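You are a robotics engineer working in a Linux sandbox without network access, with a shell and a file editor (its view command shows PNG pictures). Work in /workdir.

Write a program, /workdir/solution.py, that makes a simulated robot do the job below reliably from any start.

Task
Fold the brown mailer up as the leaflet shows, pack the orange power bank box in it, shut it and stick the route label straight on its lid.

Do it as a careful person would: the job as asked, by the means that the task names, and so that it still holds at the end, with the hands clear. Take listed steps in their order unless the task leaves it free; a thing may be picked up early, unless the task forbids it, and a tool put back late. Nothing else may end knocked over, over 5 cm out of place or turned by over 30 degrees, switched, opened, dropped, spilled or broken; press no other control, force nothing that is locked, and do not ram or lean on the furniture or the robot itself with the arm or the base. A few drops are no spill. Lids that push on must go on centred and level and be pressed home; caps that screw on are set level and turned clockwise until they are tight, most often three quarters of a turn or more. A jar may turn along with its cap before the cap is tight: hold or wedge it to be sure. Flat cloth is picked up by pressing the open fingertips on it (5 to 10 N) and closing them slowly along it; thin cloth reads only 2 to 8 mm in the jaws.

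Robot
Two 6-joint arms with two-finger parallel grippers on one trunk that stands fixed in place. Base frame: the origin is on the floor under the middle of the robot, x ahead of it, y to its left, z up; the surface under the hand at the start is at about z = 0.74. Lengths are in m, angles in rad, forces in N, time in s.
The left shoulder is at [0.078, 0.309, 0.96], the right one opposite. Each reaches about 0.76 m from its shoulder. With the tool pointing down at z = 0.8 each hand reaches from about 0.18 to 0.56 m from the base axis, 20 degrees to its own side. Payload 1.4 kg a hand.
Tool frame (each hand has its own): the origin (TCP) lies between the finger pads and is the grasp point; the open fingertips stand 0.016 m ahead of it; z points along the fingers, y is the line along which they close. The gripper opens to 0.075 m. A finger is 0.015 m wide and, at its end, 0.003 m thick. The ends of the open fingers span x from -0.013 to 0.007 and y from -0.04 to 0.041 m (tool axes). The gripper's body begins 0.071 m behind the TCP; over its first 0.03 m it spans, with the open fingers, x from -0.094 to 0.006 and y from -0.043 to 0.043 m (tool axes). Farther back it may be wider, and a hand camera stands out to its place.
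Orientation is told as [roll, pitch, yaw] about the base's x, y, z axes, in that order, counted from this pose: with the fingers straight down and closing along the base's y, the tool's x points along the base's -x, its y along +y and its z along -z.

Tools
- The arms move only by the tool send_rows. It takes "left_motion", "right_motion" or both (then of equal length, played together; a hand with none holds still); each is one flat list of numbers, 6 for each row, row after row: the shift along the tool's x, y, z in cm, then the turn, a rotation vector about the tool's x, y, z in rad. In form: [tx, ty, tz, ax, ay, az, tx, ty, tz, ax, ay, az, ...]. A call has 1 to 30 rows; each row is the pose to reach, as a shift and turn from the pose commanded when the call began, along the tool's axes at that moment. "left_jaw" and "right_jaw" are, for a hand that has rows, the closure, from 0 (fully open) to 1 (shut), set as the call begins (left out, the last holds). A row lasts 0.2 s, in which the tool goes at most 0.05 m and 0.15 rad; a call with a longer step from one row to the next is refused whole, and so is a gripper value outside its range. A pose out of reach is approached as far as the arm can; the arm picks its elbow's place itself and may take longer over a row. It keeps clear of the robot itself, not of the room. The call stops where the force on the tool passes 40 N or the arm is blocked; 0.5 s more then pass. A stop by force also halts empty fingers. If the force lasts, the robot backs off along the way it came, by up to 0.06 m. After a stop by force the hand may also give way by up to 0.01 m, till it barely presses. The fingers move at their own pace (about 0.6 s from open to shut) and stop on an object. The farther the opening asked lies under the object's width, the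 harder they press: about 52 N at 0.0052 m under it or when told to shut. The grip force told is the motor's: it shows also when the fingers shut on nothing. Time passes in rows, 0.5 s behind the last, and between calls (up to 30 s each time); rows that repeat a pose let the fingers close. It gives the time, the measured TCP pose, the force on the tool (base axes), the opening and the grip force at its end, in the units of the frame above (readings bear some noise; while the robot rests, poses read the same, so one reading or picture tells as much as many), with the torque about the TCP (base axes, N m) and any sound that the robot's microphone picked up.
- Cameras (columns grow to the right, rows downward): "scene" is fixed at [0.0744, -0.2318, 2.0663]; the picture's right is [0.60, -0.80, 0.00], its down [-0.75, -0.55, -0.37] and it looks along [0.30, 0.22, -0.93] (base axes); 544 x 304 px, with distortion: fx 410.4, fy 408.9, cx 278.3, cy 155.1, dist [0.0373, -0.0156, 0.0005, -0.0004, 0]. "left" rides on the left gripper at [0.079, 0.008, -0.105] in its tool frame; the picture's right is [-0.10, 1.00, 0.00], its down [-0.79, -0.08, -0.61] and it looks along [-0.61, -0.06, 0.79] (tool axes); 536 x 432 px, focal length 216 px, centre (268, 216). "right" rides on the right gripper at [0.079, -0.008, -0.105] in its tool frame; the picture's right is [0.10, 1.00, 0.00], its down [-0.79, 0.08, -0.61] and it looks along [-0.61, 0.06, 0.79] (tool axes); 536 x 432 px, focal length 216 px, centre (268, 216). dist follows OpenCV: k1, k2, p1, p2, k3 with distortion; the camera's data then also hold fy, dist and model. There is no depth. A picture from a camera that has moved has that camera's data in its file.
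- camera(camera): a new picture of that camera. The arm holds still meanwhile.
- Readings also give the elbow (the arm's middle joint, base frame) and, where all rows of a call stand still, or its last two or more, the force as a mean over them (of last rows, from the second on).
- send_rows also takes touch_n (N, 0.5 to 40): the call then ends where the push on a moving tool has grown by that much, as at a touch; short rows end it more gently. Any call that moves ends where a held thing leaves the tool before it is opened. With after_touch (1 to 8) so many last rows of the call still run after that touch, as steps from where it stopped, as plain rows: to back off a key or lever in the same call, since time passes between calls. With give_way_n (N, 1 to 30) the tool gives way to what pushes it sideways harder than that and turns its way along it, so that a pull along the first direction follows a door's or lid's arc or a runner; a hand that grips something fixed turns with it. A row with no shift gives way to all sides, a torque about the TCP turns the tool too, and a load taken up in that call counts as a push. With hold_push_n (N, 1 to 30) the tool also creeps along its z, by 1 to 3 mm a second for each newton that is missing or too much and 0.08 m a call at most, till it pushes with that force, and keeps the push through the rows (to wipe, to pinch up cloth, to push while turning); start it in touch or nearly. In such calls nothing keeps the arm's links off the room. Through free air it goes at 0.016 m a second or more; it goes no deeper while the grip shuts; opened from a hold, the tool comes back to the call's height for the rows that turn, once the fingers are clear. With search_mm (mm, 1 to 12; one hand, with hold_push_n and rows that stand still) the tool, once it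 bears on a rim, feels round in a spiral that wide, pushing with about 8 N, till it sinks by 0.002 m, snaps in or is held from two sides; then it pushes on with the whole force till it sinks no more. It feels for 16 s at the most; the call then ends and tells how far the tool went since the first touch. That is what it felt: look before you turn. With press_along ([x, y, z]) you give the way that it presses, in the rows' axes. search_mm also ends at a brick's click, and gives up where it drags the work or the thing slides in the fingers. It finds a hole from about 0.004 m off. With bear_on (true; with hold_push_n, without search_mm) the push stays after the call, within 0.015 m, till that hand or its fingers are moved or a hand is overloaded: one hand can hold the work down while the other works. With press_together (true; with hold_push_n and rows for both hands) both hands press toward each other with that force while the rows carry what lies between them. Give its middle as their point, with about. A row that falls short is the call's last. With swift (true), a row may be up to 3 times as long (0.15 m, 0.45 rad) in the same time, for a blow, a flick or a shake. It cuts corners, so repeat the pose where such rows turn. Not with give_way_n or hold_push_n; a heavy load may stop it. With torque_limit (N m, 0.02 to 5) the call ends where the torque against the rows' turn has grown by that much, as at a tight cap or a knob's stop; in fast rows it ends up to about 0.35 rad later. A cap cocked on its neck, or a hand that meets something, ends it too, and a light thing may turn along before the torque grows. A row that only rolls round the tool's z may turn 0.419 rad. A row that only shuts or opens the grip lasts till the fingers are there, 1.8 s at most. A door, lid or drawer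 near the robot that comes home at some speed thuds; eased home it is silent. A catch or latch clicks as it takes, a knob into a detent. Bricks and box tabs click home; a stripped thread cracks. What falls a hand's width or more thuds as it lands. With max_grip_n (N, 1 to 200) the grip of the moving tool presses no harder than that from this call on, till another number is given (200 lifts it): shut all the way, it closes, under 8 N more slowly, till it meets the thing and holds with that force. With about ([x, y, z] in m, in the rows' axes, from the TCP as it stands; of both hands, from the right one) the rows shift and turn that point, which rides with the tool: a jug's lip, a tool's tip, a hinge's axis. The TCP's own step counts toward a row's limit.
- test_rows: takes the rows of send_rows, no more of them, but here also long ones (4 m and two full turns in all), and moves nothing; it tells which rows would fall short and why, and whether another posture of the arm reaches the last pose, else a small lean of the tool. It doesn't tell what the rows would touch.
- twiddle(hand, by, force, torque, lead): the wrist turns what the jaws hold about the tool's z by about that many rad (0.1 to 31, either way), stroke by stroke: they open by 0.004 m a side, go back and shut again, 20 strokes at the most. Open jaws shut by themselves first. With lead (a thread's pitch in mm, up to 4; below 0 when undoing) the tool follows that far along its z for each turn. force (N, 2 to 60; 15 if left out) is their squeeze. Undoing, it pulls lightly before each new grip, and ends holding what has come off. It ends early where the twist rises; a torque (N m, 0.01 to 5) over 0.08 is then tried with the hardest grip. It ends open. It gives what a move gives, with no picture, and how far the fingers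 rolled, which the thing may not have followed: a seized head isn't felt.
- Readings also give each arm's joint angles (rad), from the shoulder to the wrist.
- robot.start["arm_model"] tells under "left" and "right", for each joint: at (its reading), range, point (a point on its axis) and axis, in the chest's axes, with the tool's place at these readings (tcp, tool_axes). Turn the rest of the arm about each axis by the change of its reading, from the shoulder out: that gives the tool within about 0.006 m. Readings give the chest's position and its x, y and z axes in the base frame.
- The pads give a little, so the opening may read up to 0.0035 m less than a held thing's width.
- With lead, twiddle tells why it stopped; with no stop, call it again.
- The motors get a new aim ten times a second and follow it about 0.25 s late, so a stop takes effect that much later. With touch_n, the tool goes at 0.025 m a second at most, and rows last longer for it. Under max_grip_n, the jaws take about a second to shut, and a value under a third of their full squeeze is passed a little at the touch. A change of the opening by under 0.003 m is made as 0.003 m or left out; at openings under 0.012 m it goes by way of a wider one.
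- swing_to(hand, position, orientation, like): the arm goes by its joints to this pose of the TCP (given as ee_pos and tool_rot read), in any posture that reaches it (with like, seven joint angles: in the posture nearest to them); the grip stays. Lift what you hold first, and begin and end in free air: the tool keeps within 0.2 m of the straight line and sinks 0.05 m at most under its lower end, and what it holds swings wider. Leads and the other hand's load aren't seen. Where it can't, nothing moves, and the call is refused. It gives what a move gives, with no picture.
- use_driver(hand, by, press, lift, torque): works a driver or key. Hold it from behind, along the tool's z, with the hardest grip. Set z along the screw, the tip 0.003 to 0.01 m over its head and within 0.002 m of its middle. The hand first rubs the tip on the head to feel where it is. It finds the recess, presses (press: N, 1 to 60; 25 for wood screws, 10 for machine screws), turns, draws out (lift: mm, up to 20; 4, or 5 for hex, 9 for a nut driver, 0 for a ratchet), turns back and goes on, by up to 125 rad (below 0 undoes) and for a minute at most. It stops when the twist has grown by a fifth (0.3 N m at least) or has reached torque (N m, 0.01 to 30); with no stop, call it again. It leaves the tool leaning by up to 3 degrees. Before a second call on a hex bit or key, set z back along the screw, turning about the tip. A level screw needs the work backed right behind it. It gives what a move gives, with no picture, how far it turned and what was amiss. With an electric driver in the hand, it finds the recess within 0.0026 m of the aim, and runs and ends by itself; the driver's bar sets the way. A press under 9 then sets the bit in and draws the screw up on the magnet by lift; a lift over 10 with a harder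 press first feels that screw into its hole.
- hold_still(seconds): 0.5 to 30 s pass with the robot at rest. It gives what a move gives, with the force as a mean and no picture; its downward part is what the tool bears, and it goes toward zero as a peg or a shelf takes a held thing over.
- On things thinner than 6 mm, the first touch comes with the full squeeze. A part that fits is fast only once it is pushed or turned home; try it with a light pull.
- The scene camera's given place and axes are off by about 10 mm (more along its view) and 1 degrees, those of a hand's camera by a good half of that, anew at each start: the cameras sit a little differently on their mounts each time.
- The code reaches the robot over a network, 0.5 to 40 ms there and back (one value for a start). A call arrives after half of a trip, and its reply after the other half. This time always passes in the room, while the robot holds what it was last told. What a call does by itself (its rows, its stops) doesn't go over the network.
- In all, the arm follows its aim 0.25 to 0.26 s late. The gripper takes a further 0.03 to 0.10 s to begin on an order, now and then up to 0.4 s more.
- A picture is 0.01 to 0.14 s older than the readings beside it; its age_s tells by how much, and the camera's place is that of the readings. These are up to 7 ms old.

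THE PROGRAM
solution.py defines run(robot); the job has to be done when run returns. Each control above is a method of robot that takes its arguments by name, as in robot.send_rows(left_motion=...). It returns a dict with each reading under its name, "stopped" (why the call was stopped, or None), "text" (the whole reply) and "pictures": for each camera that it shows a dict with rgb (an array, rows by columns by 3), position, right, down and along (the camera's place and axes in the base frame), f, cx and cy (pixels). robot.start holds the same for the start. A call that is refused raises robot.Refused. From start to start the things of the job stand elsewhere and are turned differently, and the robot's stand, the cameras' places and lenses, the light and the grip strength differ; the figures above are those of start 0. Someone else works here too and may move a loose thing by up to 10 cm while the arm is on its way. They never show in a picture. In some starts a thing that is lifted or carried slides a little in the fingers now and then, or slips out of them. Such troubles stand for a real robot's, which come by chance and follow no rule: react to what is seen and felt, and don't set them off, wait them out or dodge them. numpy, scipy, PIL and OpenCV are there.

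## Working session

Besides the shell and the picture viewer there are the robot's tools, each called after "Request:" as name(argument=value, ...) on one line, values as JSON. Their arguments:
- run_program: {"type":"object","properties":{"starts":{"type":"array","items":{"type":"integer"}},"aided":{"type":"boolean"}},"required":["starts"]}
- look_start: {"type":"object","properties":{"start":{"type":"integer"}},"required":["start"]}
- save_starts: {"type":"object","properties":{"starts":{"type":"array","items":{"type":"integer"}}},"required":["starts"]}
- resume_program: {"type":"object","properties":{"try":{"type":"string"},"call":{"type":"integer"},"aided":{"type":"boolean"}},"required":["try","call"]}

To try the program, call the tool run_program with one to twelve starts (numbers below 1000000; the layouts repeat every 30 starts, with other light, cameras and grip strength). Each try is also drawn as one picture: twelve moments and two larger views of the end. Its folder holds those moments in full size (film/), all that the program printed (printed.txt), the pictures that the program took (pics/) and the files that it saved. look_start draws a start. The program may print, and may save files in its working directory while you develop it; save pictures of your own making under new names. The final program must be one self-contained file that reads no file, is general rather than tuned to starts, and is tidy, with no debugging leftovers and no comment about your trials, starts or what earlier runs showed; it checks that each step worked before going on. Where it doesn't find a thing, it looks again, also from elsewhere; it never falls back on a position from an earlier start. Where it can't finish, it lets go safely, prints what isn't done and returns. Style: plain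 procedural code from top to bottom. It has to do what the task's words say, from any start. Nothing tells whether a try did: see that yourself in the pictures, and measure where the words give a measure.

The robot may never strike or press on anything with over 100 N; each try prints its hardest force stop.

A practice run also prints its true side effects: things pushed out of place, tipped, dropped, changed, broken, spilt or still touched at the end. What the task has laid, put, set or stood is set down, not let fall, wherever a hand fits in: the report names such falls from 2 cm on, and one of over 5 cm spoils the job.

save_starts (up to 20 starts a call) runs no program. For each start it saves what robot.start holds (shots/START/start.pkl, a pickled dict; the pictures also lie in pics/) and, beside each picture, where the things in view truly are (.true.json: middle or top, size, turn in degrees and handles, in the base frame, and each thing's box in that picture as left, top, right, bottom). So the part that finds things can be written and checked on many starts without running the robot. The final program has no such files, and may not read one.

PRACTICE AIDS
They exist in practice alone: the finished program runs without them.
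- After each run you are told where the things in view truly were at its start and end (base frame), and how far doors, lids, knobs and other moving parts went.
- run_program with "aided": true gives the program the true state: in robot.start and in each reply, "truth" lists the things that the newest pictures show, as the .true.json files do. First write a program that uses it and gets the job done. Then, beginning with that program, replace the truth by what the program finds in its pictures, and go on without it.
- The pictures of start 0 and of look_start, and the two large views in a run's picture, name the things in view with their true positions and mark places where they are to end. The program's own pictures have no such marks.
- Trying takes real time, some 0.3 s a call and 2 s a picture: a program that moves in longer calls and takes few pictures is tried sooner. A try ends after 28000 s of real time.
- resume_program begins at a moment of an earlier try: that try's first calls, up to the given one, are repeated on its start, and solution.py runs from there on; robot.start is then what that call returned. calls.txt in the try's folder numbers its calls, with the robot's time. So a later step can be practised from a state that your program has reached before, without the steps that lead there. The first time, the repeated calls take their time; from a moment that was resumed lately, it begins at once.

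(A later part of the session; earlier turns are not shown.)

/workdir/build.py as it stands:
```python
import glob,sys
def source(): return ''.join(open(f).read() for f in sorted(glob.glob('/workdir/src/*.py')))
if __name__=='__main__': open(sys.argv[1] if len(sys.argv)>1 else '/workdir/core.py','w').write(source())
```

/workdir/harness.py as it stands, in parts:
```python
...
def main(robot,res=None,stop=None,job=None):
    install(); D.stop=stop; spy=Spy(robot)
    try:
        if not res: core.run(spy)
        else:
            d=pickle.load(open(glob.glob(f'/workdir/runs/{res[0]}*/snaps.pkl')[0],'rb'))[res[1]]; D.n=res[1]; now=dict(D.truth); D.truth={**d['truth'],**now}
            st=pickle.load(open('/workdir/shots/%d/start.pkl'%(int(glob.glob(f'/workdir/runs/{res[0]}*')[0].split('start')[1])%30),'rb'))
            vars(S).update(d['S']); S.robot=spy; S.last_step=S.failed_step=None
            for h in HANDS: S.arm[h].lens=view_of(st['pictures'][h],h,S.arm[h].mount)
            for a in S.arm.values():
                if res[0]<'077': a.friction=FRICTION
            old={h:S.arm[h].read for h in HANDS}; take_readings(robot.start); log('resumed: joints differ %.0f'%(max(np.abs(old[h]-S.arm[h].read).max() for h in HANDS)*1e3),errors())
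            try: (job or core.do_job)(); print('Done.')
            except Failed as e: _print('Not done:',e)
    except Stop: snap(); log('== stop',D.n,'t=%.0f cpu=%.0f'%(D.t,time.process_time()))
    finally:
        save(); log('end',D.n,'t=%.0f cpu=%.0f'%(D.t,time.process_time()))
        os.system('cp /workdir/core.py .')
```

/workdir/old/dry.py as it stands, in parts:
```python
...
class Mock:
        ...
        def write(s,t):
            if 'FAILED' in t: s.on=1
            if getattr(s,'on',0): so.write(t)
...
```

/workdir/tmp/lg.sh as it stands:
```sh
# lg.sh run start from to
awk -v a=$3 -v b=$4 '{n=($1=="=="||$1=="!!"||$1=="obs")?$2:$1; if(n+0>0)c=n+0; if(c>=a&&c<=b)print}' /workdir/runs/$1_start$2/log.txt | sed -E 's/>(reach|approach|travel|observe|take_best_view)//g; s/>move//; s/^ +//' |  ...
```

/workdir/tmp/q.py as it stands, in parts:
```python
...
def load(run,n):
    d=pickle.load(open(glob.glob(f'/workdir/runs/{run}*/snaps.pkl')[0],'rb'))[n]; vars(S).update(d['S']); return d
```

```bash
cd /workdir && python - <<'E'
import re
s=open('harness.py').read()
s=s.replace("""d=pickle.load(open(glob.glob(f'/workdir/runs/{res[0]}*/snaps.pkl')[0],'rb'))""","""d=pickle.load(open(f'/workdir/runs/{res[0]}/snaps.pkl','rb'))""")
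s=s.replace("""int(glob.glob(f'/workdir/runs/{res[0]}*')[0].split('start')[1])""","""int(res[0].split('start')[1])""")
open('harness.py','w').write(s)
E
python build.py; ls runs | tail -8; cat src/a_geometry.py src/b_arm.py
```

```text
076_start13
076_start23
076_start4
077_start1
077_start13
077_start4
078_start1
079_start1
"""Fold the mailer, pack the power bank in it, shut it and stick the label on its lid.

Lengths are in mm and forces in N. Joint angles are in rad, all other angles in degrees.
"""
import functools
import itertools
import re
from types import SimpleNamespace

import cv2
import numpy as np
from scipy.ndimage import map_coordinates
from scipy.optimize import least_squares
from scipy.sparse import csr_matrix
from scipy.sparse.csgraph import dijkstra
from scipy.spatial.transform import Rotation

HANDS = ('left', 'right')
OTHER = {'left': 'right', 'right': 'left'}
TABLE = 740.0
X, Y, Z = np.eye(3)

# What the program knows about the robot and the room; run() fills it in.
S = SimpleNamespace()


class Failed(Exception):
    """A step did not work."""


# ---------------------------------------------------------------- geometry

def cos(degrees):
    return np.cos(np.radians(degrees))


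def sin(degrees):
    return np.sin(np.radians(degrees))


def tan(degrees):
    return np.tan(np.radians(degrees))


def unit(v):
    return np.asarray(v, float) / np.linalg.norm(v, axis=-1, keepdims=True)


def wrap(degrees, period=360):
    return (degrees + period / 2) % period - period / 2


def from_rotvec(v):
    return Rotation.from_rotvec(v).as_matrix()


def to_rotvec(R):
    return Rotation.from_matrix(R).as_rotvec()


def spin(axis, radians):
    """Rotation matrices about a unit axis, for one angle or many."""
    K = np.array([[0, -axis[2], axis[1]], [axis[2], 0, -axis[0]], [-axis[1], axis[0], 0]])
    a = np.asarray(radians, float)[..., None, None]
    return np.eye(3) + np.sin(a) * K + (1 - np.cos(a)) * (K @ K)


def turn(axis, degrees):
    return spin(axis, np.radians(degrees))


def pose(p, R=np.eye(3)):
    p = np.asarray(p, float)
    T = np.zeros(np.broadcast_shapes(p.shape[:-1], R.shape[:-2]) + (4, 4))
    T[..., :3, :3], T[..., :3, 3], T[..., 3, 3] = R, p, 1
    return T


def on_table(x, y, yaw):
    return pose(np.stack(np.broadcast_arrays(x, y, TABLE), -1), turn(Z, yaw))


def yaw_of(T):
    return np.degrees(np.arctan2(T[1, 0], T[0, 0]))


def inverse(T):
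    return np.linalg.inv(T)


def apply(T, points):
    return np.asarray(points, float) @ np.swapaxes(T[..., :3, :3], -1, -2) + (
        T[..., None, :3, 3] if np.ndim(points) > 1 else T[..., :3, 3])


def rotated(R, v):
    return (R @ v[..., None])[..., 0]


def nudged(T, twist):
    """T shifted and turned about its own origin, along the base axes."""
    return pose(T[:3, 3] + twist[:3], from_rotvec(twist[3:]) @ T[:3, :3])


def difference(A, B):
    """The twist that nudges B into A."""
    return np.r_[A[:3, 3] - B[:3, 3], to_rotvec(A[:3, :3] @ B[:3, :3].T)]


def pointing(fingers, camera_side, roll=0):
    """Tool axes from the way the fingers point and the side that the camera is on, before a roll."""
    z = unit(fingers)
    y = unit(np.cross(z, camera_side))
    y = y * cos(roll) + np.cross(z, y) * sin(roll)
    return np.stack(np.broadcast_arrays(np.cross(y, z), y, z), -1)


def mix(a, b, share):
    return a + (b - a) * share


# ---------------------------------------------------------------- the mailer's shape
# Mailer frame: origin under the middle of its base, x to its right, y toward the lid.
# A name ending in + or - is the panel on the +x or -x side.

CARD = 3.0


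def both_sides(half):
    return half + [(-x, y) for x, y in reversed(half) if x]


def list_panels():
    """Each panel: its parent, a point on its crease, the way it points when flat, its outline."""
    panels = {
        'base': (None, (0, 0), (0, 1), both_sides([(88.2, -51.5), (88.2, 51.5)])),
        'front': ('base', (0, -51.5), (0, -1),
                  both_sides([(0, -100.5), (7.5, -103.5), (11, -111.2), (85, -111.2), (85, -51.5)])),
        'back': ('base', (0, 51.5), (0, 1), both_sides([(85, 51.5), (85, 110.5)])),
        'lid': ('back', (0, 110.5), (0, 1), both_sides([(76.8, 110.5), (76.8, 210.2)])),
        'tuck': ('lid', (0, 210.2), (0, 1),
                 both_sides([(72.3, 210.2), (72.3, 243), (69.5, 253), (61.5, 261), (50, 264.3)])),
    }
    ear = [(85, 54.8), (128, 54.8), (132.3, 59), (132.3, 93.5), (107.5, 108), (85, 108.8)]
    for mark, s in (('+', 1), ('-', -1)):
        for name, parent, crease, outline in (
                ('front ear', 'front', (85, -81.8), [(x, -y) for x, y in reversed(ear)]),
                ('back ear', 'back', (85, 81.8), ear),
                ('outer', 'base', (88.2, 0), [(88.2, -53.3), (147.2, -53.3), (147.2, 53.3), (88.2, 53.3)]),
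                ('top', 'outer' + mark, (147.2, 0), [(147.2, -49.3), (154, -49.3), (154, 49.3), (147.2, 49.3)]),
                ('inner', 'top' + mark, (154, 0), [(154, -49), (210.8, -46.3), (210.8, -10), (213.8, -8),
                                                   (213.8, 8), (210.8, 10), (210.8, 46.3), (154, 49)]),
                ('wing', 'lid', (76.8, 171), [(76.8, 112.5), (85, 114.5), (94.5, 118.8), (103, 124.8), (112, 134),
                                              (120, 145), (126.7, 156), (126.7, 186.5), (76.8, 204.2)])):
            panels[name + mark] = (parent, (s * crease[0], crease[1]), (s, 0), [(s * x, y) for x, y in outline[::s]])
    return panels


PANELS = list_panels()
NAMES = list(PANELS)
CREASE = {name: np.array([*panel[1], CARD / 2]) for name, panel in PANELS.items()}
OUTWARD = {name: np.array([*panel[2], 0.0]) for name, panel in PANELS.items()}
CREASE_FRAME = {name: pose(CREASE[name], np.array([out, np.cross(Z, out), Z]).T) for name, out in OUTWARD.items()}
OUTLINE = {name: np.array([(x, y, CARD / 2) for x, y in panel[3]]) for name, panel in PANELS.items()}
MIDDLE = {name: pose((points.min(0) + points.max(0)) / 2) for name, points in OUTLINE.items()}
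HALF = {name: (np.ptp(points, axis=0) + CARD * Z) / 2 for name, points in OUTLINE.items()}
FLAT = {name: 0.0 for name in NAMES[1:]}
SIGN = {'+': 1, '-': -1}
OPPOSITE = {'+': '-', '-': '+'}


def mailer(box, folds):
    """The mailer at a pose with its creases at some angles, and each panel's way from the flat blank to its place."""
    poses = {'base': box}
    for name in NAMES[1:]:
        poses[name] = poses[PANELS[name][0]] @ hinge(name, folds[name])
    return SimpleNamespace(box=box, folds=folds, poses=poses)


@functools.lru_cache(2000)
def hinge(name, degrees):
    R = turn(np.cross(OUTWARD[name], Z), degrees)
    return pose(CREASE[name] - R @ CREASE[name], R)


def folded(m, folds):
    return mailer(m.box, {**m.folds, **folds})


def moved(m, box):
    return mailer(box, m.folds)


def crease_frame(m, name):
    """At a panel's crease: x along the panel when flat, y along the crease, z the way it folds."""
    return m.poses[PANELS[name][0]] @ CREASE_FRAME[name]


def blocks_of(m, *kinds):
    """Thin blocks, each a pose and half sizes, for all panels or those of some kinds."""
    return [(m.poses[name] @ MIDDLE[name], HALF[name]) for name in NAMES if not kinds or name.rstrip('+-') in kinds]


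def corners_of(m):
    return np.vstack([apply(m.poses[name], OUTLINE[name]) for name in NAMES])


# ---------------------------------------------------------------- the arms

SIDE = {'left': -1, 'right': 1}
FOOT = {hand: pose([60, -300 * SIDE[hand], 960]) for hand in HANDS}
JOINTS = [0, 1, 3, 4, 5, 6]
LOW = np.array([-2.58, -1.53, 0.04, -1.53, 0.04, -2.05])
HIGH = np.array([3.01, 2.05, 2.85, 1.53, 3.10, 2.05])
LINKS = np.array([(20, 0, 0), (0, 0, 264), (-60, 0, 245), (0, 0, 74), (0, 0, 0), (44, 0, 166.3)])
STIFFNESS = np.array([80, 80, 80, 10, 10, 10]) * 1e3       # of the motors, N mm / rad
SAG = np.array([0, 1.3, 1.3, 10, 8, 10]) * 1e-6            # of the gears behind them, rad / (N mm)
BACKLASH = np.array([2, 1.5, 0.7, 1.3, 2.8, 1.7]) * 1e-3
FRICTION = np.array([6, 11, 12, 18, 16, 13]) * 1e-3        # how far a moving joint trails its aim
LOAD_FRICTION = np.array([0, 2, 1.2, 4.5, 3, 0]) * 1e-6    # and how much more under load, rad / (N mm)
DROOP = np.array([0, 0.5, 0.7, 0, 0, 0]) * 1e-6            # how far it rests below its aim, rad / (N mm)
DOWN = np.diag([-1.0, 1.0, -1.0])
TIP = np.array([0, 0, 16.0])
OPEN = 75.0


def chain(hand, q):
    """The tool's pose, the joints' axes and a point on each, for one posture or many."""
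    s, foot = SIDE[hand], S.arm[hand].foot
    q = np.asarray(q, float) - [0, 0, 0, 0, np.pi / 2, 0]
    R, p = foot[:3, :3], np.broadcast_to(foot[:3, 3], q.shape[:-1] + (3,))
    axes, points = [], []
    for j, axis in enumerate((s * Z, Y, Y, Y, s * X, s * Z)):
        R = R @ spin(axis, q[..., j])
        axes.append(R @ axis)
        points.append(p)
        p = p + R @ LINKS[j]
    return pose(p, R), np.stack(axes, -2), np.stack(points, -2)


def forward(hand, q):
    return chain(hand, q)[0]


def posture(hand, T):
    """Joint angles for tool poses; NaN where the arm is too short."""
    s, T = SIDE[hand], inverse(S.arm[hand].foot) @ T
    wrist = T[..., :3, 3] - T[..., :3, :3] @ LINKS[5]
    yaw = np.arctan2(wrist[..., 1], wrist[..., 0])
    R = spin(Z, -yaw) @ T[..., :3, :3]
    pitch = np.arctan2(R[..., 0, 2], R[..., 2, 2]) % (2 * np.pi)
    out = np.hypot(wrist[..., 0], wrist[..., 1]) - LINKS[0, 0] - LINKS[3, 2] * np.sin(pitch)
    up = wrist[..., 2] - LINKS[3, 2] * np.cos(pitch)
    upper, fore = np.linalg.norm(LINKS[1:3], axis=1)
    with np.errstate(invalid='ignore'):
        bend = np.arccos((out ** 2 + up ** 2 - upper ** 2 - fore ** 2) / (2 * upper * fore))
    shoulder = np.arctan2(out, up) - np.arctan2(fore * np.sin(bend), upper + fore * np.cos(bend))
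    elbow = bend + np.arctan2(-LINKS[2, 0], LINKS[2, 2])
    return np.stack([s * yaw, shoulder, elbow, pitch - shoulder - elbow,
                     np.pi / 2 - s * np.arcsin(np.clip(R[..., 1, 2], -1, 1)),
                     s * np.arctan2(R[..., 1, 0], R[..., 1, 1])], -1)


def told_pose(hand, q):
    """The pose that the robot reports, or must be told, for motor angles."""
    return FOOT[hand] @ inverse(S.arm[hand].foot) @ forward(hand, q)


def motor_angles(hand, told):
    return posture(hand, S.arm[hand].foot @ inverse(FOOT[hand]) @ told)


def joint_margin(q):
    """How far postures keep from the joints' ends, in rad; below 0 if out of reach."""
    return np.nan_to_num(np.minimum(q - LOW, HIGH - q), nan=-1).min(-1)


def load_torques(axes, points, place, force):
    return (axes * np.cross(place[..., None, :] - points, np.asarray(force, float)[..., None, :])).sum(-1)


def weight_torques(hand, q):
    T, axes, points = chain(hand, q)
    total = 0
    for weight, last_joint, place in ((11.8, 1, (points[..., 1, :] + points[..., 2, :]) / 2),
                                      (9.8, 2, (points[..., 2, :] + points[..., 3, :]) / 2),
                                      (4.9, 4, points[..., 4, :]), (7.8, 5, apply(T, [-35, 0, -100]))):
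        total = total + load_torques(axes, points, place, -weight * Z) * (np.arange(6) <= last_joint)
    return total


def misreading(hand, q):
    """True joint angles less the motors' readings."""
    return S.arm[hand].zero + S.arm[hand].sag * weight_torques(hand, q)


def trailing(hand, q, heading):
    """How far joints that turn one way or the other stay behind what they are told."""
    load = weight_torques(hand, q)
    return np.sign(heading) * (S.arm[hand].friction + LOAD_FRICTION * np.abs(load)) - DROOP * load


def tool_pose(hand):
    """Where the tool truly is."""
    arm = S.arm[hand]
    lag = arm.aim + arm.lead - arm.read
    strain = np.sign(lag) * BACKLASH + SAG * STIFFNESS * (lag - np.clip(lag, *trailing(hand, arm.read, [[-1], [1]])))
    return forward(hand, arm.read + misreading(hand, arm.read) - strain)


# ---------------------------------------------------------------- keeping clear

FINGER_BALLS = np.array([(0, 2, 11, 5.5), (-2, 3, -4, 8), (-14, 3, -6, 7), (-3, 5, -24, 11), (-26, 5, -24, 11),
                         (-4, 10, -45, 13), (-30, 10, -45, 13), (-56, 10, -48, 12), (-85, 10, -57, 12)], float)
PALM_BALLS = np.array([(x, y, -80, 19) for x in (-12, -46, -80) for y in (-25, 0, 25)] + [
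    (-44, 0, -112, 34), (-44, 0, -145, 34), (-44, 0, -172, 38), (79, 0, -105, 18), (45, 0, -118, 13),
    (15, 0, -115, 13)], float)

NO_LOAD = np.zeros((0, 4))

TRUNK = [(pose([0, 0, 600]), np.array([168, 480, 262])), (pose([-50, 0, 1000]), np.array([110, 130, 400])),
         (pose([60, 300, 900]), np.array([66, 66, 110])), (pose([60, -300, 900]), np.array([66, 66, 110]))]


def arm_balls(hand, q, gap):
    """Centres and radii of balls that cover fingers, palm, camera and arm. The two fingertips come first."""
    T, axes, points = chain(hand, q)
    fingers = [(x, s * (y + gap / 2), z, r) for x, y, z, r in FINGER_BALLS for s in (1, -1)]
    balls = np.vstack([fingers, PALM_BALLS, S.arm[hand].load])
    elbow, wrist = points[..., 2:3, :], points[..., 3:4, :]
    forearm = elbow + (wrist - elbow) * np.linspace(0, 1, 6)[:, None]
    motor = points[..., 4:5, :] + SIDE[hand] * axes[..., 4:5, :] * np.array([[-70], [39]])
    return np.concatenate([apply(T, balls[:, :3]), motor, forearm], -2), np.r_[balls[:, 3], 40, 29, [38] * 6]


def balls_now(hand):
    return arm_balls(hand, S.arm[hand].q, S.arm[hand].gap)


def gap_to_blocks(balls, blocks):
    """For each posture, the least distance from the balls to any of the blocks."""
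    centres, radii = balls
    if not blocks:
        return np.full(centres.shape[:-2], 1e3)
    poses, halves = (np.array(part) for part in zip(*blocks))
    axes = poses[:, :3, :3].transpose(1, 2, 0).reshape(3, -1)
    origins = np.einsum('bi,bij->jb', poses[:, :3, 3], poses[:, :3, :3])
    beyond = np.abs((centres @ axes).reshape(*centres.shape[:-1], 3, -1) - origins) - halves.T
    distance = np.sqrt((np.maximum(beyond, 0) ** 2).sum(-2)) + np.minimum(beyond.max(-2), 0)
    return (distance.min(-1) - radii).min(-1)


def gap_to_balls(balls, others):
    a, b = balls[0], np.swapaxes(others[0], -1, -2)
    distance = np.sqrt(np.abs((a * a).sum(-1)[..., None] + (b * b).sum(-2)[..., None, :] - 2 * a @ b))
    return (distance - balls[1][:, None] - others[1]).min((-1, -2))


def gap_to_table(balls):
    return (balls[0][..., 2] - balls[1]).min(-1) - TABLE


def gap_to_trunk(balls):
    return gap_to_blocks(balls, TRUNK)
```

Request:
resume_program(try="076_start1", call=314, aided=true)

```text
start 1: the program crashed; ended at 561 s after 8 calls; force stops 0; side effects: post box front is still touched; post box left inner is still touched; picture: runs/080_start1/film.png
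truly, at the start (base frame, m): brown mailer middle [0.452, 0.021, 0.741], turned 172.0 degrees; orange power bank box middle [0.334, 0.255, 0.755], turned 118.0 degrees; brown mailer inside top [0.452, 0.017, 0.743], turned 172.0 degrees; route label middle [0.536, -0.284, 0.815], turned -67.0 degrees; brown mailer tuck flap middle [0.421, -0.213, 0.741], turned to -0.0 degrees (shut 90.0, open 0.0); brown mailer right lid wing middle [0.333, -0.125, 0.741], turned to 0.0 degrees (shut 90.0, open 0.0); label feeder middle [0.579, -0.266, 0.777], turned -67.0 degrees; brown mailer lid middle [0.431, -0.138, 0.741], turned to -0.0 degrees (shut 90.0, open 0.0)
truly, at the end (base frame, m): brown mailer middle [0.406, 0.01, 0.741], turned -84.0 degrees; orange power bank box middle [0.466, 0.553, 0.755], turned 118.0 degrees; brown mailer inside top [0.41, 0.011, 0.743], turned -84.0 degrees; route label middle [0.536, -0.284, 0.815], turned -67.0 degrees; brown mailer left inner wall middle [0.387, 0.192, 0.749], turned to 2.7 degrees (shut 90.0, open 0.0); brown mailer right front ear middle [0.366, -0.102, 0.77], turned to -1.1 degrees (shut 90.0, open 0.0); brown mailer front wall middle [0.355, 0.005, 0.771], turned to 90.2 degrees (shut 90.0, open 0.0); brown mailer left wall top middle [0.391, 0.16, 0.744], turned to 2.8 degrees (shut 90.0, open 0.0); brown mailer right outer wall middle [0.419, -0.107, 0.742], turned to 0.2 degrees (shut 90.0, open 0.0); brown mailer left outer wall middle [0.394, 0.128, 0.743], turned to 2.5 degrees (shut 90.0, open 0.0); brown mailer right wall top middle [0.422, -0.14, 0.742], turned to 0.0 degrees (shut 90.0, open 0.0); brown mailer back wall middle [0.461, 0.016, 0.771], turned to 83.3 degrees (shut 90.0, open 0.0);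 brown mailer right back ear middle [0.481, -0.088, 0.768], turned to -24.6 degrees (shut 90.0, open 0.0); brown mailer left back ear middle [0.43, 0.099, 0.772], turned to 87.5 degrees (shut 90.0, open 0.0); brown mailer left front ear middle [0.369, 0.091, 0.769], turned to 91.4 degrees (shut 90.0, open 0.0); brown mailer right inner wall middle [0.426, -0.171, 0.742], turned to -0.0 degrees (shut 90.0, open 0.0)
truly, parts that move: brown mailer tuck flap turns from 90 (shut) to 0 (open) degrees: -0 at the start, -0 to -0 on the way, -0 at the end; brown mailer right lid wing turns from 90 (shut) to 0 (open) degrees: 0 at the start, 0 to 0.3 on the way, 0.3 at the end; brown mailer lid turns from 90 (shut) to 0 (open) degrees: -0 at the start, -0 to -0 on the way, -0 at the end; brown mailer right front ear turns from 90 (shut) to 0 (open) degrees: -1.1 at the start, -1.1 to -1.1 on the way, -1.1 at the end; brown mailer front wall turns from 90 (shut) to 0 (open) degrees: 90.8 at the start, 61.4 to 90.8 on the way, 90.2 at the end; brown mailer left lid wing turns from 90 (shut) to 0 (open) degrees: 0.8 at the start, 0.8 to 0.8 on the way, 0.8 at the end; brown mailer left back ear turns from 90 (shut) to 0 (open) degrees: 87.5 at the start, 87.5 to 87.5 on the way, 87.5 at the end; brown mailer right outer wall turns from 90 (shut) to 0 (open) degrees: 0.3 at the start, 0.2 to 0.3 on the way, 0.2 at the end
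Traceback (most recent call last):
  File "solution.py", line 4, in run
    harness.main(robot,res=('076_start1',314),job=lambda: core.attempt(core.roll_side,'-'))
    ~~~~~~~~~~~~^^^^^^^^^^^^^^^^^^^^^^^^^^^^^^^^^^^^^^^^^^^^^^^^^^^^^^^^^^^^^^^^^^^^^^^^^^^
  File "/workdir/harness.py", line 113, in main
    try: (job or core.do_job)(); print('Done.')
         ~~~~~~~~~~~~~~~~~~~~^^
  File "solution.py", line 4, in <lambda>
    harness.main(robot,res=('076_start1',314),job=lambda: core.attempt(core.roll_side,'-'))
                                                          ~~~~~~~~~~~~^^^^^^^^^^^^^^^^^^^^
  File "/workdir/harness.py", line 70, in g
    snap(); log('==',D.n,step.__name__,*[I([*x[:2,3],yaw_of(x)]) if np.ndim(x) else x for x in a],'at',I([*S.mailer.box[:2,3],yaw_of(S.mailer.box)]),'t=%.0f cpu=%.0f'%(D.t,time.process_time())); f(step,*a)
                                                                                                                                                                                                   ~^^^^^^^^^
  File "/workdir/core.py", line 1417, in attempt
    step(*arguments)
    ~~~~^^^^^^^^^^^^
  File "/workdir/core.py", line 1962, in roll_side
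    observe({'outer' + mark: (S.mailer.folds['outer' + mark] + 4, 4), 'inner' + mark: (S.mailer.folds['inner' + mark], 4)}, 4)
    ~~~~~~~^^^^^^^^^^^^^^^^^^^^^^^^^^^^^^^^^^^^^^^^^^^^^^^^^^^^^^^^^^^^^^^^^^^^^^^^^^^^^^^^^^^^^^^^^^^^^^^^^^^^^^^^^^^^^^^^^^^
  File "/workdir/harness.py", line 75, in g
    try: f(*a,**k)
         ~^^^^^^^^
  File "/workdir/core.py", line 1345, in observe
    views = [look('scene')] + [look(hand) for hand in HANDS if shows_mailer(hand)]
             ~~~~^^^^^^^^^
  File "/workdir/core.py", line 697, in look
    take_readings(reply)
    ~~~~~~~~~~~~~^^^^^^^
  File "/workdir/core.py", line 397, in take_readings
    R = Rotation.from_euler('xyz', reply[hand + '_tool_rot']).as_matrix() @ DOWN
                                   ~~~~~^^^^^^^^^^^^^^^^^^^^
KeyError: 'left_tool_rot'
```

```bash
cd /workdir && cat src/c_motion.py
```

```text
# ---------------------------------------------------------------- moving

def way(p, R, tip=TIP, push=(0, 0, 0)):
    """A waypoint: the tool's point `tip` lies at p, its axes are R, and it bears on things with `push`."""
    return SimpleNamespace(p=np.array(p, float), R=R, tip=np.array(tip, float), push=np.array(push, float))


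def placed(frame, ways):
    """Waypoints given in a frame, in the base frame."""
    R = frame[..., :3, :3]
    return [way(frame[..., :3, 3] + rotated(R, w.p), R @ w.R, w.tip, rotated(R, w.push)) for w in ways]


def shifted(w, by=0, back=0):
    """A waypoint without its push, shifted, and drawn back along the fingers."""
    return way(w.p + by - back * w.R[..., 2], w.R, w.tip)


def way_now(hand):
    T = forward(hand, S.arm[hand].q)
    return way(apply(T, TIP), T[:3, :3])


def pose_of(w):
    return pose(w.p - rotated(w.R, w.tip), w.R)


def take_readings(reply):
    for hand in HANDS:
        arm = S.arm[hand]
        R = Rotation.from_euler('xyz', reply[hand + '_tool_rot']).as_matrix() @ DOWN
        arm.read = motor_angles(hand, pose(np.array(reply[hand + '_ee_pos']) * 1e3, R))
        if not np.abs(arm.read - np.array(reply[hand + '_joint angles'])[JOINTS]).max() < 0.004:
            arm.read = np.array(reply[hand + '_joint angles'])[JOINTS]
        arm.gap, arm.squeeze = reply[hand + '_finger_gap'] * 1e3, reply[hand + '_finger_force']
    S.clicks += 'click' in reply['text']


def restart_from_readings(hand, command=None):
    """Plan on from where the arm is; `command` is the pose that it was last told, if not that same one."""
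    arm = S.arm[hand]
    arm.command = told_pose(hand, arm.read) if command is None else command
    arm.aim, arm.lead = arm.read, np.nan_to_num(motor_angles(hand, arm.command) - arm.read)
    arm.q, arm.push, arm.extra = arm.read + misreading(hand, arm.read), np.zeros(3), 0


def send(aims, jaws=None, **options):
    """Run the motors through lists of aims, leading each joint by the lag that its friction causes."""
    poses, sources = {hand: [S.arm[hand].command] for hand in aims}, []
    for k in range(len(next(iter(aims.values())))):
        steps = {}
        for hand in aims:
            arm, change = S.arm[hand], aims[hand][k] - S.arm[hand].aim
            arm.aim = aims[hand][k]
            arm.lead = np.where(np.abs(change) > 3e-4, trailing(hand, arm.aim, change) + np.sign(change) * BACKLASH, arm.lead)
            steps[hand] = difference(told_pose(hand, np.clip(arm.aim + arm.lead, LOW, HIGH)), poses[hand][-1])
        rows = 1 + int(max(max(np.linalg.norm(d[:3]) / 48, np.linalg.norm(d[3:]) / 0.145) for d in steps.values()))
        sources += [k] * rows
        for hand, step in steps.items():
            poses[hand] += [nudged(poses[hand][-1], step * (i + 1) / rows) for i in range(rows)]
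    for first in range(0, len(sources), 30):
        call = dict(options)
        for hand in aims:
            batch = inverse(S.arm[hand].command) @ np.array(poses[hand][1:][first:first + 30])
            S.arm[hand].command = poses[hand][1:][first:first + 30][-1]
            call[hand + '_motion'] = np.c_[batch[:, :3, 3] / 10, to_rotvec(batch[:, :3, :3])].ravel().tolist()
            if hand in (jaws or {}):
                call[hand + '_jaw'] = float(1 - jaws[hand] / OPEN)
        reply = S.robot.send_rows(**call)
        take_readings(reply)
        if reply['stopped'] or 'out of reach' in reply['text']:
            halted = HANDS if reply['stopped'] else aims
            for hand in halted:
                S.arm[hand].command, S.arm[hand].lost = told_pose(hand, S.arm[hand].read), True
            cut = re.search(r'row (\d+).*held thing left', reply['stopped'] or '')
            if cut and not any(S.arm[hand].busy and f'({hand} hand)' in reply['stopped'] for hand in HANDS):
                for hand in HANDS:
                    if hand not in aims and S.arm[hand].busy:
                        send({hand: [S.arm[hand].aim]})
                return send({hand: aims[hand][sources[first + int(cut[1]) - 1]:] for hand in aims}, jaws, **options)
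            for hand in halted:
                restart_from_readings(hand)
            raise Failed(reply['stopped'] or 'the arm fell short of a pose')


def motor_aims(hand, q, tip=TIP, push=(0, 0, 0)):
    """What the motors must read for the arm to take postures and push there."""
    T, axes, points = chain(hand, q)
    return q - misreading(hand, q) + load_torques(axes, points, apply(T, tip), push) * (1 / STIFFNESS + SAG)


def move(ways, speed=100, jaws=None, insist=False, **options):
    """Move one or both hands in straight lines through lists of waypoints; speed is in mm a second.

    With `insist`, the hands go on making up for what drive() has found them to lack.
    """
    for hand in ways:
        S.arm[hand].extra = S.arm[hand].extra * insist
    aims = {hand: [] for hand in ways}
    state = {hand: (S.arm[hand].q, S.arm[hand].push) for hand in ways}
    for i in range(max(map(len, ways.values()))):
        legs, rows = {}, 1
        for hand in ways:
            w, (q, push) = ways[hand][min(i, len(ways[hand]) - 1)], state[hand]
            begin = forward(hand, q) @ pose(w.tip)
            step = difference(pose(w.p, w.R), begin)
            legs[hand] = (w, begin, step, push)
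            rows = max(rows, np.linalg.norm(step[:3]) / (0.2 * speed), np.linalg.norm(step[3:]) / 0.08,
                       np.linalg.norm(w.push - push) / 4)
        shares = np.linspace(0, 1, int(np.ceil(rows - 1e-3)) + 1)[1:]
        for hand, (w, begin, step, push) in legs.items():
            q = posture(hand, np.array([nudged(begin, step * t) for t in shares]) @ pose(-w.tip))
            if joint_margin(q).min() < -0.03:
                raise Failed(f'the {hand} hand cannot reach {np.round(w.p)}')
            aims[hand] += list(motor_aims(hand, q, w.tip, push + (w.push - push) * shares[:, None]) + S.arm[hand].extra)
            state[hand] = (q[-1], w.push)
    for hand in ways:
        S.arm[hand].q, S.arm[hand].push = state[hand]
    send(aims, jaws, **options)


def drive(ways, most=20, speed=60):
    """Go through waypoints against a springy load, making up after each for what an arm lacks, by `most` mm at most."""
    for step in zip(*ways.values()):
        move({hand: [w] for hand, w in zip(ways, step)}, speed, insist=True)
        for hand, w in zip(ways, step):
            arm = S.arm[hand]
            extra = arm.extra + 0.8 * (arm.q - posture(hand, tool_pose(hand)))
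            arm.extra = extra * min(1, most / max(np.linalg.norm(apply(forward(hand, arm.q + extra), w.tip) - w.p), 1))


def set_jaws(hand, gap, force=None):
    options = {} if force is None else {'max_grip_n': force}
    send({hand: [S.arm[hand].aim]}, {hand: gap}, **options)


def wait(seconds):
    take_readings(S.robot.hold_still(seconds=seconds))


def settle(hand):
    """In free air, take out what the arm still lacks to its aim."""
    arm = S.arm[hand]
    for _ in range(2):
        lacking = arm.aim - arm.read
        if np.linalg.norm(apply(forward(hand, arm.aim), TIP) - apply(forward(hand, arm.read), TIP)) < 1.5:
            return
        lag, overshot = arm.lead + lacking, (lacking * arm.lead < 0) & (np.abs(lacking) > 0.003)
        arm.lead = np.where(lacking * arm.lead > 0, lag, np.where(overshot, 2 * trailing(hand, arm.aim, 0) - lag, arm.lead))
        send({hand: [arm.aim]})


def clearance(hand, q, gap, blocks):
    """How far postures keep from the table, the trunk, the other arm and the blocks."""
    balls = arm_balls(hand, q, gap)
    return np.minimum.reduce([gap_to_table(balls), gap_to_trunk(balls) - 10, gap_to_blocks(balls, blocks),
                              gap_to_balls(balls, balls_now(OTHER[hand])) - 8])


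def joint_path(hand, corners, per_row=1):
    """Postures along straight lines in joint space, so many to a row."""
    path = []
    for a, b in zip(corners, corners[1:]):
        probe = forward(hand, np.linspace(a, b, 9))
        length = np.linalg.norm(np.diff(probe[:, :3, 3], axis=0), axis=1).sum()
        rows = int(max(length / 38, np.linalg.norm(b - a) / 0.13)) + 1
        path += list(np.linspace(a, b, rows * per_row + 1)[1:])


def stopovers(hand, begin, goal, count):
    """Random postures above and behind those on the direct way between two."""
    random = np.random.default_rng(S.failures)
    T = forward(hand, begin + (goal - begin) * np.clip(random.uniform(-1, 2, (count, 1)), 0, 1))
    fingers, spread = T[:, :3, 2], random.uniform(0.1, 1, (count, 1))
    shift = spread * (Z * random.uniform(0, 300, (count, 1)) + random.normal(0, 50, (count, 3)))
    tilt = spread * (np.cross(Z, fingers) * random.random((count, 1)) + random.normal(0, 0.25, (count, 3)))
    q = posture(hand, pose(T[:, :3, 3] + shift - fingers * random.uniform(0, 90, (count, 1)), from_rotvec(tilt) @ T[:, :3, :3]))
    return q[joint_margin(q) > 0.05]


def free_path(hand, goal, gap, blocks):
    """A short path in joint space that keeps 25 mm clear, or near its two ends as far as they do."""
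    ends = np.array([S.arm[hand].q, goal])
    room, places = clearance(hand, ends, gap, blocks), forward(hand, ends)[:, :3, 3]

    def is_free(q, gain):
        away = np.linalg.norm(forward(hand, q)[:, None, :3, 3] - places, axis=-1)
        return clearance(hand, q, gap, blocks) >= np.minimum(25, (room - 2 + gain * away).min(1))

    for count, gain in ((100, 0.1), (200, 0.03), (400, 0)):
        nodes = stopovers(hand, *ends, count)
        nodes = np.vstack([ends, nodes[is_free(nodes, 2 * gain)]])
        cost = np.linalg.norm(nodes[:, None] - nodes, axis=-1) ** 1.2 + 0.4
        checked = set()
        for _ in range(400):
            lengths, toward = dijkstra(cost, indices=1, return_predecessors=True)
            if lengths[0] > 100:
                break
            route = [0]
            while route[-1] != 1:
                route.append(toward[route[-1]])
            for leg in set(zip(route, route[1:])) - checked:
                if is_free(joint_path(hand, nodes[list(leg)], 3), gain).all():
                    checked.add(leg)
                else:
                    cost[leg] = cost[leg[::-1]] = 1e3
            if checked >= set(zip(route, route[1:])):
                return joint_path(hand, nodes[route])
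    raise Failed(f'the {hand} hand has no free way')


def travel(hand, goal, gap=None):
    """Bring a hand through free air to a posture, and its jaws to an opening."""
    arm = S.arm[hand]
    if joint_margin(goal) < -0.03:
        raise Failed(f'the {hand} hand cannot reach its goal')
    path = free_path(hand, goal, max(arm.gap, gap or 0), obstacles() + blocks_of(S.mailer))
    arm.q, arm.push, arm.extra = goal, np.zeros(3), 0
    send({hand: list(motor_aims(hand, np.vstack([path, goal])))}, None if gap is None else {hand: gap})
    if arm.lost:
        command_anew(hand)


def command_anew(hand):
    """After a call that was cut short, make sure of the commanded pose again by naming one."""
    T = told_pose(hand, S.arm[hand].aim)
    take_readings(S.robot.swing_to(hand=hand, position=(T[:3, 3] / 1e3).tolist(), orientation=Rotation.from_matrix(
        T[:3, :3] @ DOWN).as_euler('xyz').tolist(), like=np.insert(S.arm[hand].aim, 2, 0).tolist()))
    restart_from_readings(hand, T)
    S.arm[hand].lost = False


def parking(hand):
    return posture(hand, pose([200, -500 * SIDE[hand], 990], pointing(-Z, [-1, SIDE[hand] * 0.6, 0])))


def park(hand, gap=None):
    if np.abs(S.arm[hand].q - parking(hand)).max() > 0.15:
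        travel(hand, parking(hand), gap)


def obstacles():
    return list(S.things.values())


# ---------------------------------------------------------------- planning

def ease(hand, ways, gap=0, blocks=(), other=None, at=None):
    """The room that a hand has along waypoints: in its joints, and to the trunk, things, blocks and the other arm.

    The fingertips may touch the table and the blocks, and the hand may come close to the thing that it is `at`.
    Waypoints may hold many variants; each gets its own number.
    """
    q = posture(hand, np.array(np.broadcast_arrays(*map(pose_of, ways))).reshape(len(ways), -1, 4, 4))
    aims = motor_aims(hand, q, TIP, np.array(np.broadcast_arrays(*[w.push for w in ways])).reshape(len(ways), -1, 3))
    balls, told = arm_balls(hand, q, gap), arm_balls(hand, aims, gap)
    body = (balls[0][..., 6:, :], balls[1][6:])
    rooms = [150 * joint_margin(q), 150 * joint_margin(aims), 50 * (q[..., 2] - 0.55), gap_to_trunk(told) - 8,
             gap_to_table(body) + 8, gap_to_blocks(body, blocks) + 8]
    rooms += [gap_to_blocks(balls, [block]) + (12 if name == at else -5) for name, block in S.things.items()]
    if other:
        rooms += [gap_to_balls(balls, other) - 8, gap_to_balls(told, other) - 16]
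    room = np.nan_to_num(np.min(np.broadcast_arrays(*rooms), 0), nan=-150)
    return room.min(0) - 2 * np.log(np.exp((room.min(0) - room) / 10).mean(0))


def balls_at(hand, w, gap):
    """Balls that cover an arm at a waypoint, both where it is and where it is told to be."""
    q = posture(hand, pose_of(w))
    centres, radii = arm_balls(hand, np.array([q, motor_aims(hand, q, w.tip, w.push)]), gap)
    return np.vstack(centres), np.tile(radii, 2)


def search(rooms, rounds=10, **options):
    """Pick the options that leave the most room. Each is a list of values, or a tuple: least, most liked and most.

    rooms(**options) gets a column of values for each option, and gives some rooms for each row; the least counts.
    """
    random = np.random.default_rng(S.failures)
    smooth = np.array([isinstance(option, tuple) for option in options.values()])
    liked = np.array([(o[1] - o[0]) / (o[2] - o[0]) if isinstance(o, tuple) else 0 for o in options.values()])

    def values(shares):
        return {name: mix(o[0], o[2], share) if isinstance(o, tuple) else np.array(o)[(share * len(o)).astype(int)]
                for (name, o), share in zip(options.items(), shares)}

    fresh, pool = random.random((120, len(options))), np.zeros((0, len(options) + 2))
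    fresh[:16, smooth] = liked[smooth]
    for _ in range(rounds):
        room = np.min(np.broadcast_arrays(*rooms(**values(fresh.T[..., None])), fresh[:, 0] + 25), 0)
        merit = np.minimum(room, 25) - 6 * np.abs(fresh - liked)[:, smooth].sum(1)
        pool = np.vstack([pool, np.c_[merit, room, fresh]])
        pool = pool[np.argsort(-pool[:, 0])[:14]]
        if pool[0, 0] > 24:
            break
        a, b, c = pool[random.integers([[6], [14], [14]], size=(3, 40)), 2:]
        fresh = np.where(smooth, np.clip(a + 0.6 * (b - c) + random.normal(0, 0.04, a.shape), 0, 1), a)
    return SimpleNamespace(room=pool[0, 1], merit=pool[0, 0], options=values(pool[0, 2:]))


def best_hand(planner, m):
    """The hand for which planner(m, hand) gives the better plan, and that plan."""
    return max(((hand, planner(m, hand)) for hand in HANDS), key=lambda choice: choice[1].merit)


def agreed(plan):
    """A plan's options, if it leaves enough room."""
    if plan.room < -6:
        raise Failed('there is no room for the hand')
    return plan.options
```

```bash
cd /workdir && cat src/g_observe.py; sed -n 1,45p src/d_vision.py; bash tmp/lg.sh 080 1 300 400
```

```text
# ---------------------------------------------------------------- looking round

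def looks_at(hand, target, near, far, lowest=15, highest=85):
    """Random postures, well clear of everything, in which the hand's camera looks at a point from between two distances."""
    random, n = np.random.default_rng(2), 2500
    bearing, rise = random.uniform(0, 360, (n, 1)), random.uniform(lowest, highest, (n, 1))
    out = cos(rise) * (cos(bearing) * X + sin(bearing) * Y) + sin(rise) * Z
    lens = pointing(random.normal(0, 0.1, (n, 3)) - out, X + 0.01 * Y, random.uniform(0, 360, (n, 1))) @ turn(X, -15)
    q = posture(hand, pose(target + out * random.uniform(near, far, (n, 1)), lens) @ inverse(S.arm[hand].mount))
    q = q[(joint_margin(q) > 0.1) & (q[:, 2] > 0.6)]
    return q[clearance(hand, q, OPEN, obstacles() + blocks_of(S.mailer)) > 32]


def find(finder, what):
    """Find a thing in the scene picture; failing that with the free hands parked, and then from their cameras."""
    free = [hand for hand in HANDS if not S.arm[hand].busy]
    for camera in ['scene', 'scene'] + 2 * free:
        if camera != 'scene':
            postures = looks_at(camera, np.array([450, -180 * SIDE[camera], TABLE]), 380, 480, 55)
            travel(camera, postures[np.random.default_rng().integers(len(postures))])
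        found = finder(look(camera))
        if found is not None:
            return found
        for hand in free:
            park(hand)
    raise Failed(f'{what} is not to be seen')


def survey():
    """Find everything on the table."""
    for hand in HANDS:
        park(hand, OPEN)
    S.table = find(find_table, 'the table')
    S.edges = GRID[S.table].min(0)[:2], GRID[S.table].max(0)[:2]
    S.things['leaflet'] = (find(find_leaflet, 'the leaflet') @ LEAFLET_AT, LEAFLET)
    S.things['feeder'] = (find(find_feeder, 'the label feeder') @ FEEDER_AT, FEEDER)
    S.mailer = mailer(find(find_blank, 'the mailer'), FLAT)
    S.things['bank'] = (find(find_bank, 'the power bank box'), BANK)


def hidden(eye, points, balls):
    rays = points - eye
    shares = np.clip((balls[0] - eye) @ rays.T / (rays ** 2).sum(1), 0, 1)
    return (np.linalg.norm(eye + shares[..., None] * rays - balls[0][:, None], axis=-1) < balls[1][:, None]).any(0)


def doubt_left(hand, q, m, spread):
    """How unsure the mailer's pose and creases would still be after a picture from a posture."""
    view, own = view_from(hand, forward(hand, q)), arm_balls(hand, q, S.arm[hand].gap)
    eye, edges = view.T[:3, 3], visible_edges(view, m, slice(None, None, 2))
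    seen = ~hidden(eye, edges.points, (own[0][:18], own[1][:18] + 3)) & ~hidden(eye, edges.points, balls_now(OTHER[hand]))
    rays = edges.points - eye
    behind = eye + rays * (TABLE - eye[2]) / np.minimum(rays[:, 2:], -1)
    backed = edges.clear & (within_table(behind) > 10) & (behind[:, 0] < S.things['leaflet'][0][0, 3] - 90)
    camera, rates = edge_rates(view, edges, m)
    J = np.c_[rates, camera]
    information = (J.T * seen * np.where(backed, 1, 0.04)) @ J + np.diag(np.r_[spread, spreads(1.3, 0.3)] ** -2.0)
    return np.sqrt(np.diag(np.linalg.inv(information)))[:len(spread)]


def take_best_view(hands, m, spread, names):
    """Bring one of some hands to where its camera tells most about some creases."""
    target = np.mean([(m.poses[name] @ MIDDLE[name])[:3, 3] for name in names], 0)
    wanted = [5 + NAMES.index(name) for name in names]

    def cost(choice):
        hand, q = choice
        return np.log(1 + doubt_left(hand, q, m, spread)[wanted] ** 2).mean() + 0.12 * np.linalg.norm(q - S.arm[hand].q)

    choices = [(hand, q) for hand in hands for q in looks_at(hand, target, 170, 330)[:70 // len(hands)]]
    for hand, q in sorted(choices, key=cost)[:3]:
        try:
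            return travel(hand, q)
        except Failed:
            continue


def shows_mailer(hand):
    view = view_from(hand, tool_pose(hand))
    return visible_edges(view, S.mailer, slice(None, None, 2)).clear.sum() > 25 and pixel_size(view, S.mailer.box) < 2


def observe(folds=None, shift=2.5, eyes=()):
    """Find the mailer anew. `folds` gives the expected angle and its doubt for creases that have changed.

    One of the hands in `eyes` first goes to where it sees those creases best.
    """
    folds = folds or {}
    m = S.mailer = folded(S.mailer, {name: angle for name, (angle, _) in folds.items()})
    doubts = {name: 3 for name in FLAT if abs(m.folds[name]) > 3} | {name: doubt for name, (_, doubt) in folds.items()}
    if eyes:
        take_best_view(eyes, m, mailer_spread(2.5, 1, doubts), [name for name in folds if doubts[name] > 4])
    for widen in (1, 2, 3):
        views = [look('scene')] + [look(hand) for hand in HANDS if shows_mailer(hand)]
        if widen > 1:
            m = moved(m, search_mailer(views[0], m, [(130, 10, 42, 6), (8, 2, 6, 2)])[0])
        fit = track_mailer(views, m, mailer_spread(shift, shift / 2.5, {n: d * widen for n, d in doubts.items()}))
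        if fit.count > 60 and max(misfit(view, fit.mailer) for view in views) < 0.03 * widen:
            S.mailer = moved(fit.mailer, on_table(*fit.mailer.box[:2, 3], yaw_of(fit.mailer.box)))
            return
        if widen > 1:
            for hand in HANDS:
                if not S.arm[hand].busy:
                    park(hand)
    raise Failed('the mailer does not look as expected')


def make_room(hand, ways):
    """Park the other hand, if it is free and in the way."""
    other = OTHER[hand]
    near = min(gap_to_balls(balls_at(hand, w, OPEN), balls_now(other)) for w in ways) < 40
    if near and not S.arm[other].busy:
        park(other)


def reach(hand, ways, gap):
    """Travel to the first of some waypoints."""
    make_room(hand, ways)
    travel(hand, posture(hand, pose_of(ways[0])), gap)
    return ways


def approach(hand, ways_for, gap):
    """Travel to the first of the waypoints that ways_for(mailer) gives, look again from there, and give them anew."""
    before = reach(hand, ways_for(S.mailer), gap)
    observe()
    ways = ways_for(S.mailer)
    if np.linalg.norm(ways[0].p - before[0].p) > 20:
        raise Failed('the mailer was moved')
    return ways


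def grasp(hand, force, least, most):
    """Shut the jaws, and check by their opening that they hold what they should."""
    set_jaws(hand, 0, force)
    wait(0.5)
    if not least < S.arm[hand].gap < most:
        raise Failed(f'the {hand} hand got no proper grip')
    S.arm[hand].busy = True


def let_go(hand, gap=30, back=50):
    set_jaws(hand, gap, 200)
    S.arm[hand].busy, S.arm[hand].load = False, NO_LOAD
    move({hand: [shifted(way_now(hand), back=back)]}, 80)


def back_off(hand):
    """Let go of whatever a hand holds, after setting the power bank box down, and draw the hand back."""
    arm = S.arm[hand]
    try:
        if len(arm.load) and 44 < arm.gap < 54:
            put_bank_back(hand)
        move({hand: [shifted(way_now(hand))]}, jaws={hand: min(OPEN, arm.gap + 20) * (arm.gap > 1)}, max_grip_n=200)
        if clearance(hand, arm.q, arm.gap, obstacles() + blocks_of(S.mailer)) < 25:
            move({hand: [shifted(way_now(hand), 12 * Z, 45)]}, 60)
    except Failed as reason:
        print('While backing off:', reason)
    arm.busy, arm.load = False, NO_LOAD


def attempt(step, *arguments):
    """Run one step; if it goes wrong, back off and see how things stand."""
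    S.last_step, S.failed_step = step, None
    try:
        step(*arguments)
    except Failed as reason:
        print(f'{step.__name__} went wrong: {reason}')
        S.failed_step, S.failures = step, S.failures + 1
        for hand in HANDS:
            back_off(hand)
        take_stock()


def take_stock():
    if 'bank' not in S.things and not S.packed:
        S.things['bank'] = (find(find_bank, 'the power bank box'), BANK)
    try:
        observe({name: (S.mailer.folds[name], 20) for name in S.creases}, 10, HANDS if S.creases else ())
    except Failed as reason:
        print(reason)


# ---------------------------------------------------------------- pictures

def lens_pose(picture):
    u, _, vt = np.linalg.svd(np.array([picture['right'], picture['down'], picture['along']]).T)
    return pose(np.array(picture['position']) * 1e3, u @ vt)


def view_of(picture, camera, T):
    return SimpleNamespace(camera=camera, T=T, guess=T, rgb=np.asarray(picture['rgb'], np.float32),
                           focal=np.array([picture['f'], picture.get('fy', picture['f'])]),
                           centre=np.array([picture['cx'], picture['cy']]) - 0.5,
                           dist=np.array(picture.get('dist', [0.0] * 5)))


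def look(camera):
    """Take a picture; it comes with the best guess of where the camera was."""
    reply = S.robot.camera(camera=camera)
    take_readings(reply)
    return view_of(reply['pictures'][camera], camera, S.scene if camera == 'scene' else tool_pose(camera) @ S.arm[camera].mount)


def project(view, points):
    """Pixels and depths of points."""
    local = (points - view.T[:3, 3]) @ view.T[:3, :3]
    depth = np.maximum(local[..., 2], np.maximum(np.abs(local[..., :2]).max(-1) / 3, 1e-3))
    x, y = local[..., 0] / depth, local[..., 1] / depth
    if view.dist.any():
        k1, k2, p1, p2, k3 = view.dist
        r = np.minimum(x * x + y * y, 1)
        grow = 1 + r * (k1 + r * (k2 + r * k3))
        x, y = x * grow + 2 * p1 * x * y + p2 * (r + 2 * x * x), y * grow + p1 * (r + 2 * y * y) + 2 * p2 * x * y
    return np.stack([x, y], -1) * view.focal + view.centre, local[..., 2]


def pixel_size(view, frame):
    return np.linalg.norm(view.T[:3, 3] - frame[:3, 3]) / view.focal[0]


def sample(image, pixels):
    """Values at pixels, in between them too; 0 outside the picture."""
    where = [pixels[..., 1], pixels[..., 0]]
    if image.ndim == 2:
        return map_coordinates(image, where, order=1)
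    return np.stack([map_coordinates(image[..., k], where, order=1) for k in range(image.shape[2])], -1)

== 314 roll_side - at (406,24,-83) t=551 cpu=0
plan 16 rise=40 lean_out=0 lean=35
315 roll_side:1956 l(-233,-3,36)e(-2,-0,-0)g0/38 fr=91 ba=88 li=-18 be+=-25 fe-=91 be-=88 bank(466,553,755,118,0) label(536,-284,815,-67,0)
316 roll_side:1957 l(-229,-4,5)e(-4,1,-1)g0/38 
317 roll_side:1958>settle l(-227,-2,5)e(-2,-0,-1)g0/39 
318 roll_side:1958>settle l(-227,-2,5)e(-1,-0,-1)g0/38 
319 roll_side:1959 r(49,-59,65)e(-4,-3,-4)g3/26 fr=61 ba=84 box(2,-6,1) tilt16
320 roll_side:1960 l(-208,4,1)e(2,6,-3)g0/38 fr=64 ou-=3 box(9,5,-1) tilt12
321 roll_side:1961 r(48,-52,36)e(-1,-11,-2)g3/28 fr=90 to-=3 in-=3
obs 322 s err(-14,1,1) ba83/89
end 322 t=561 cpu=1
```

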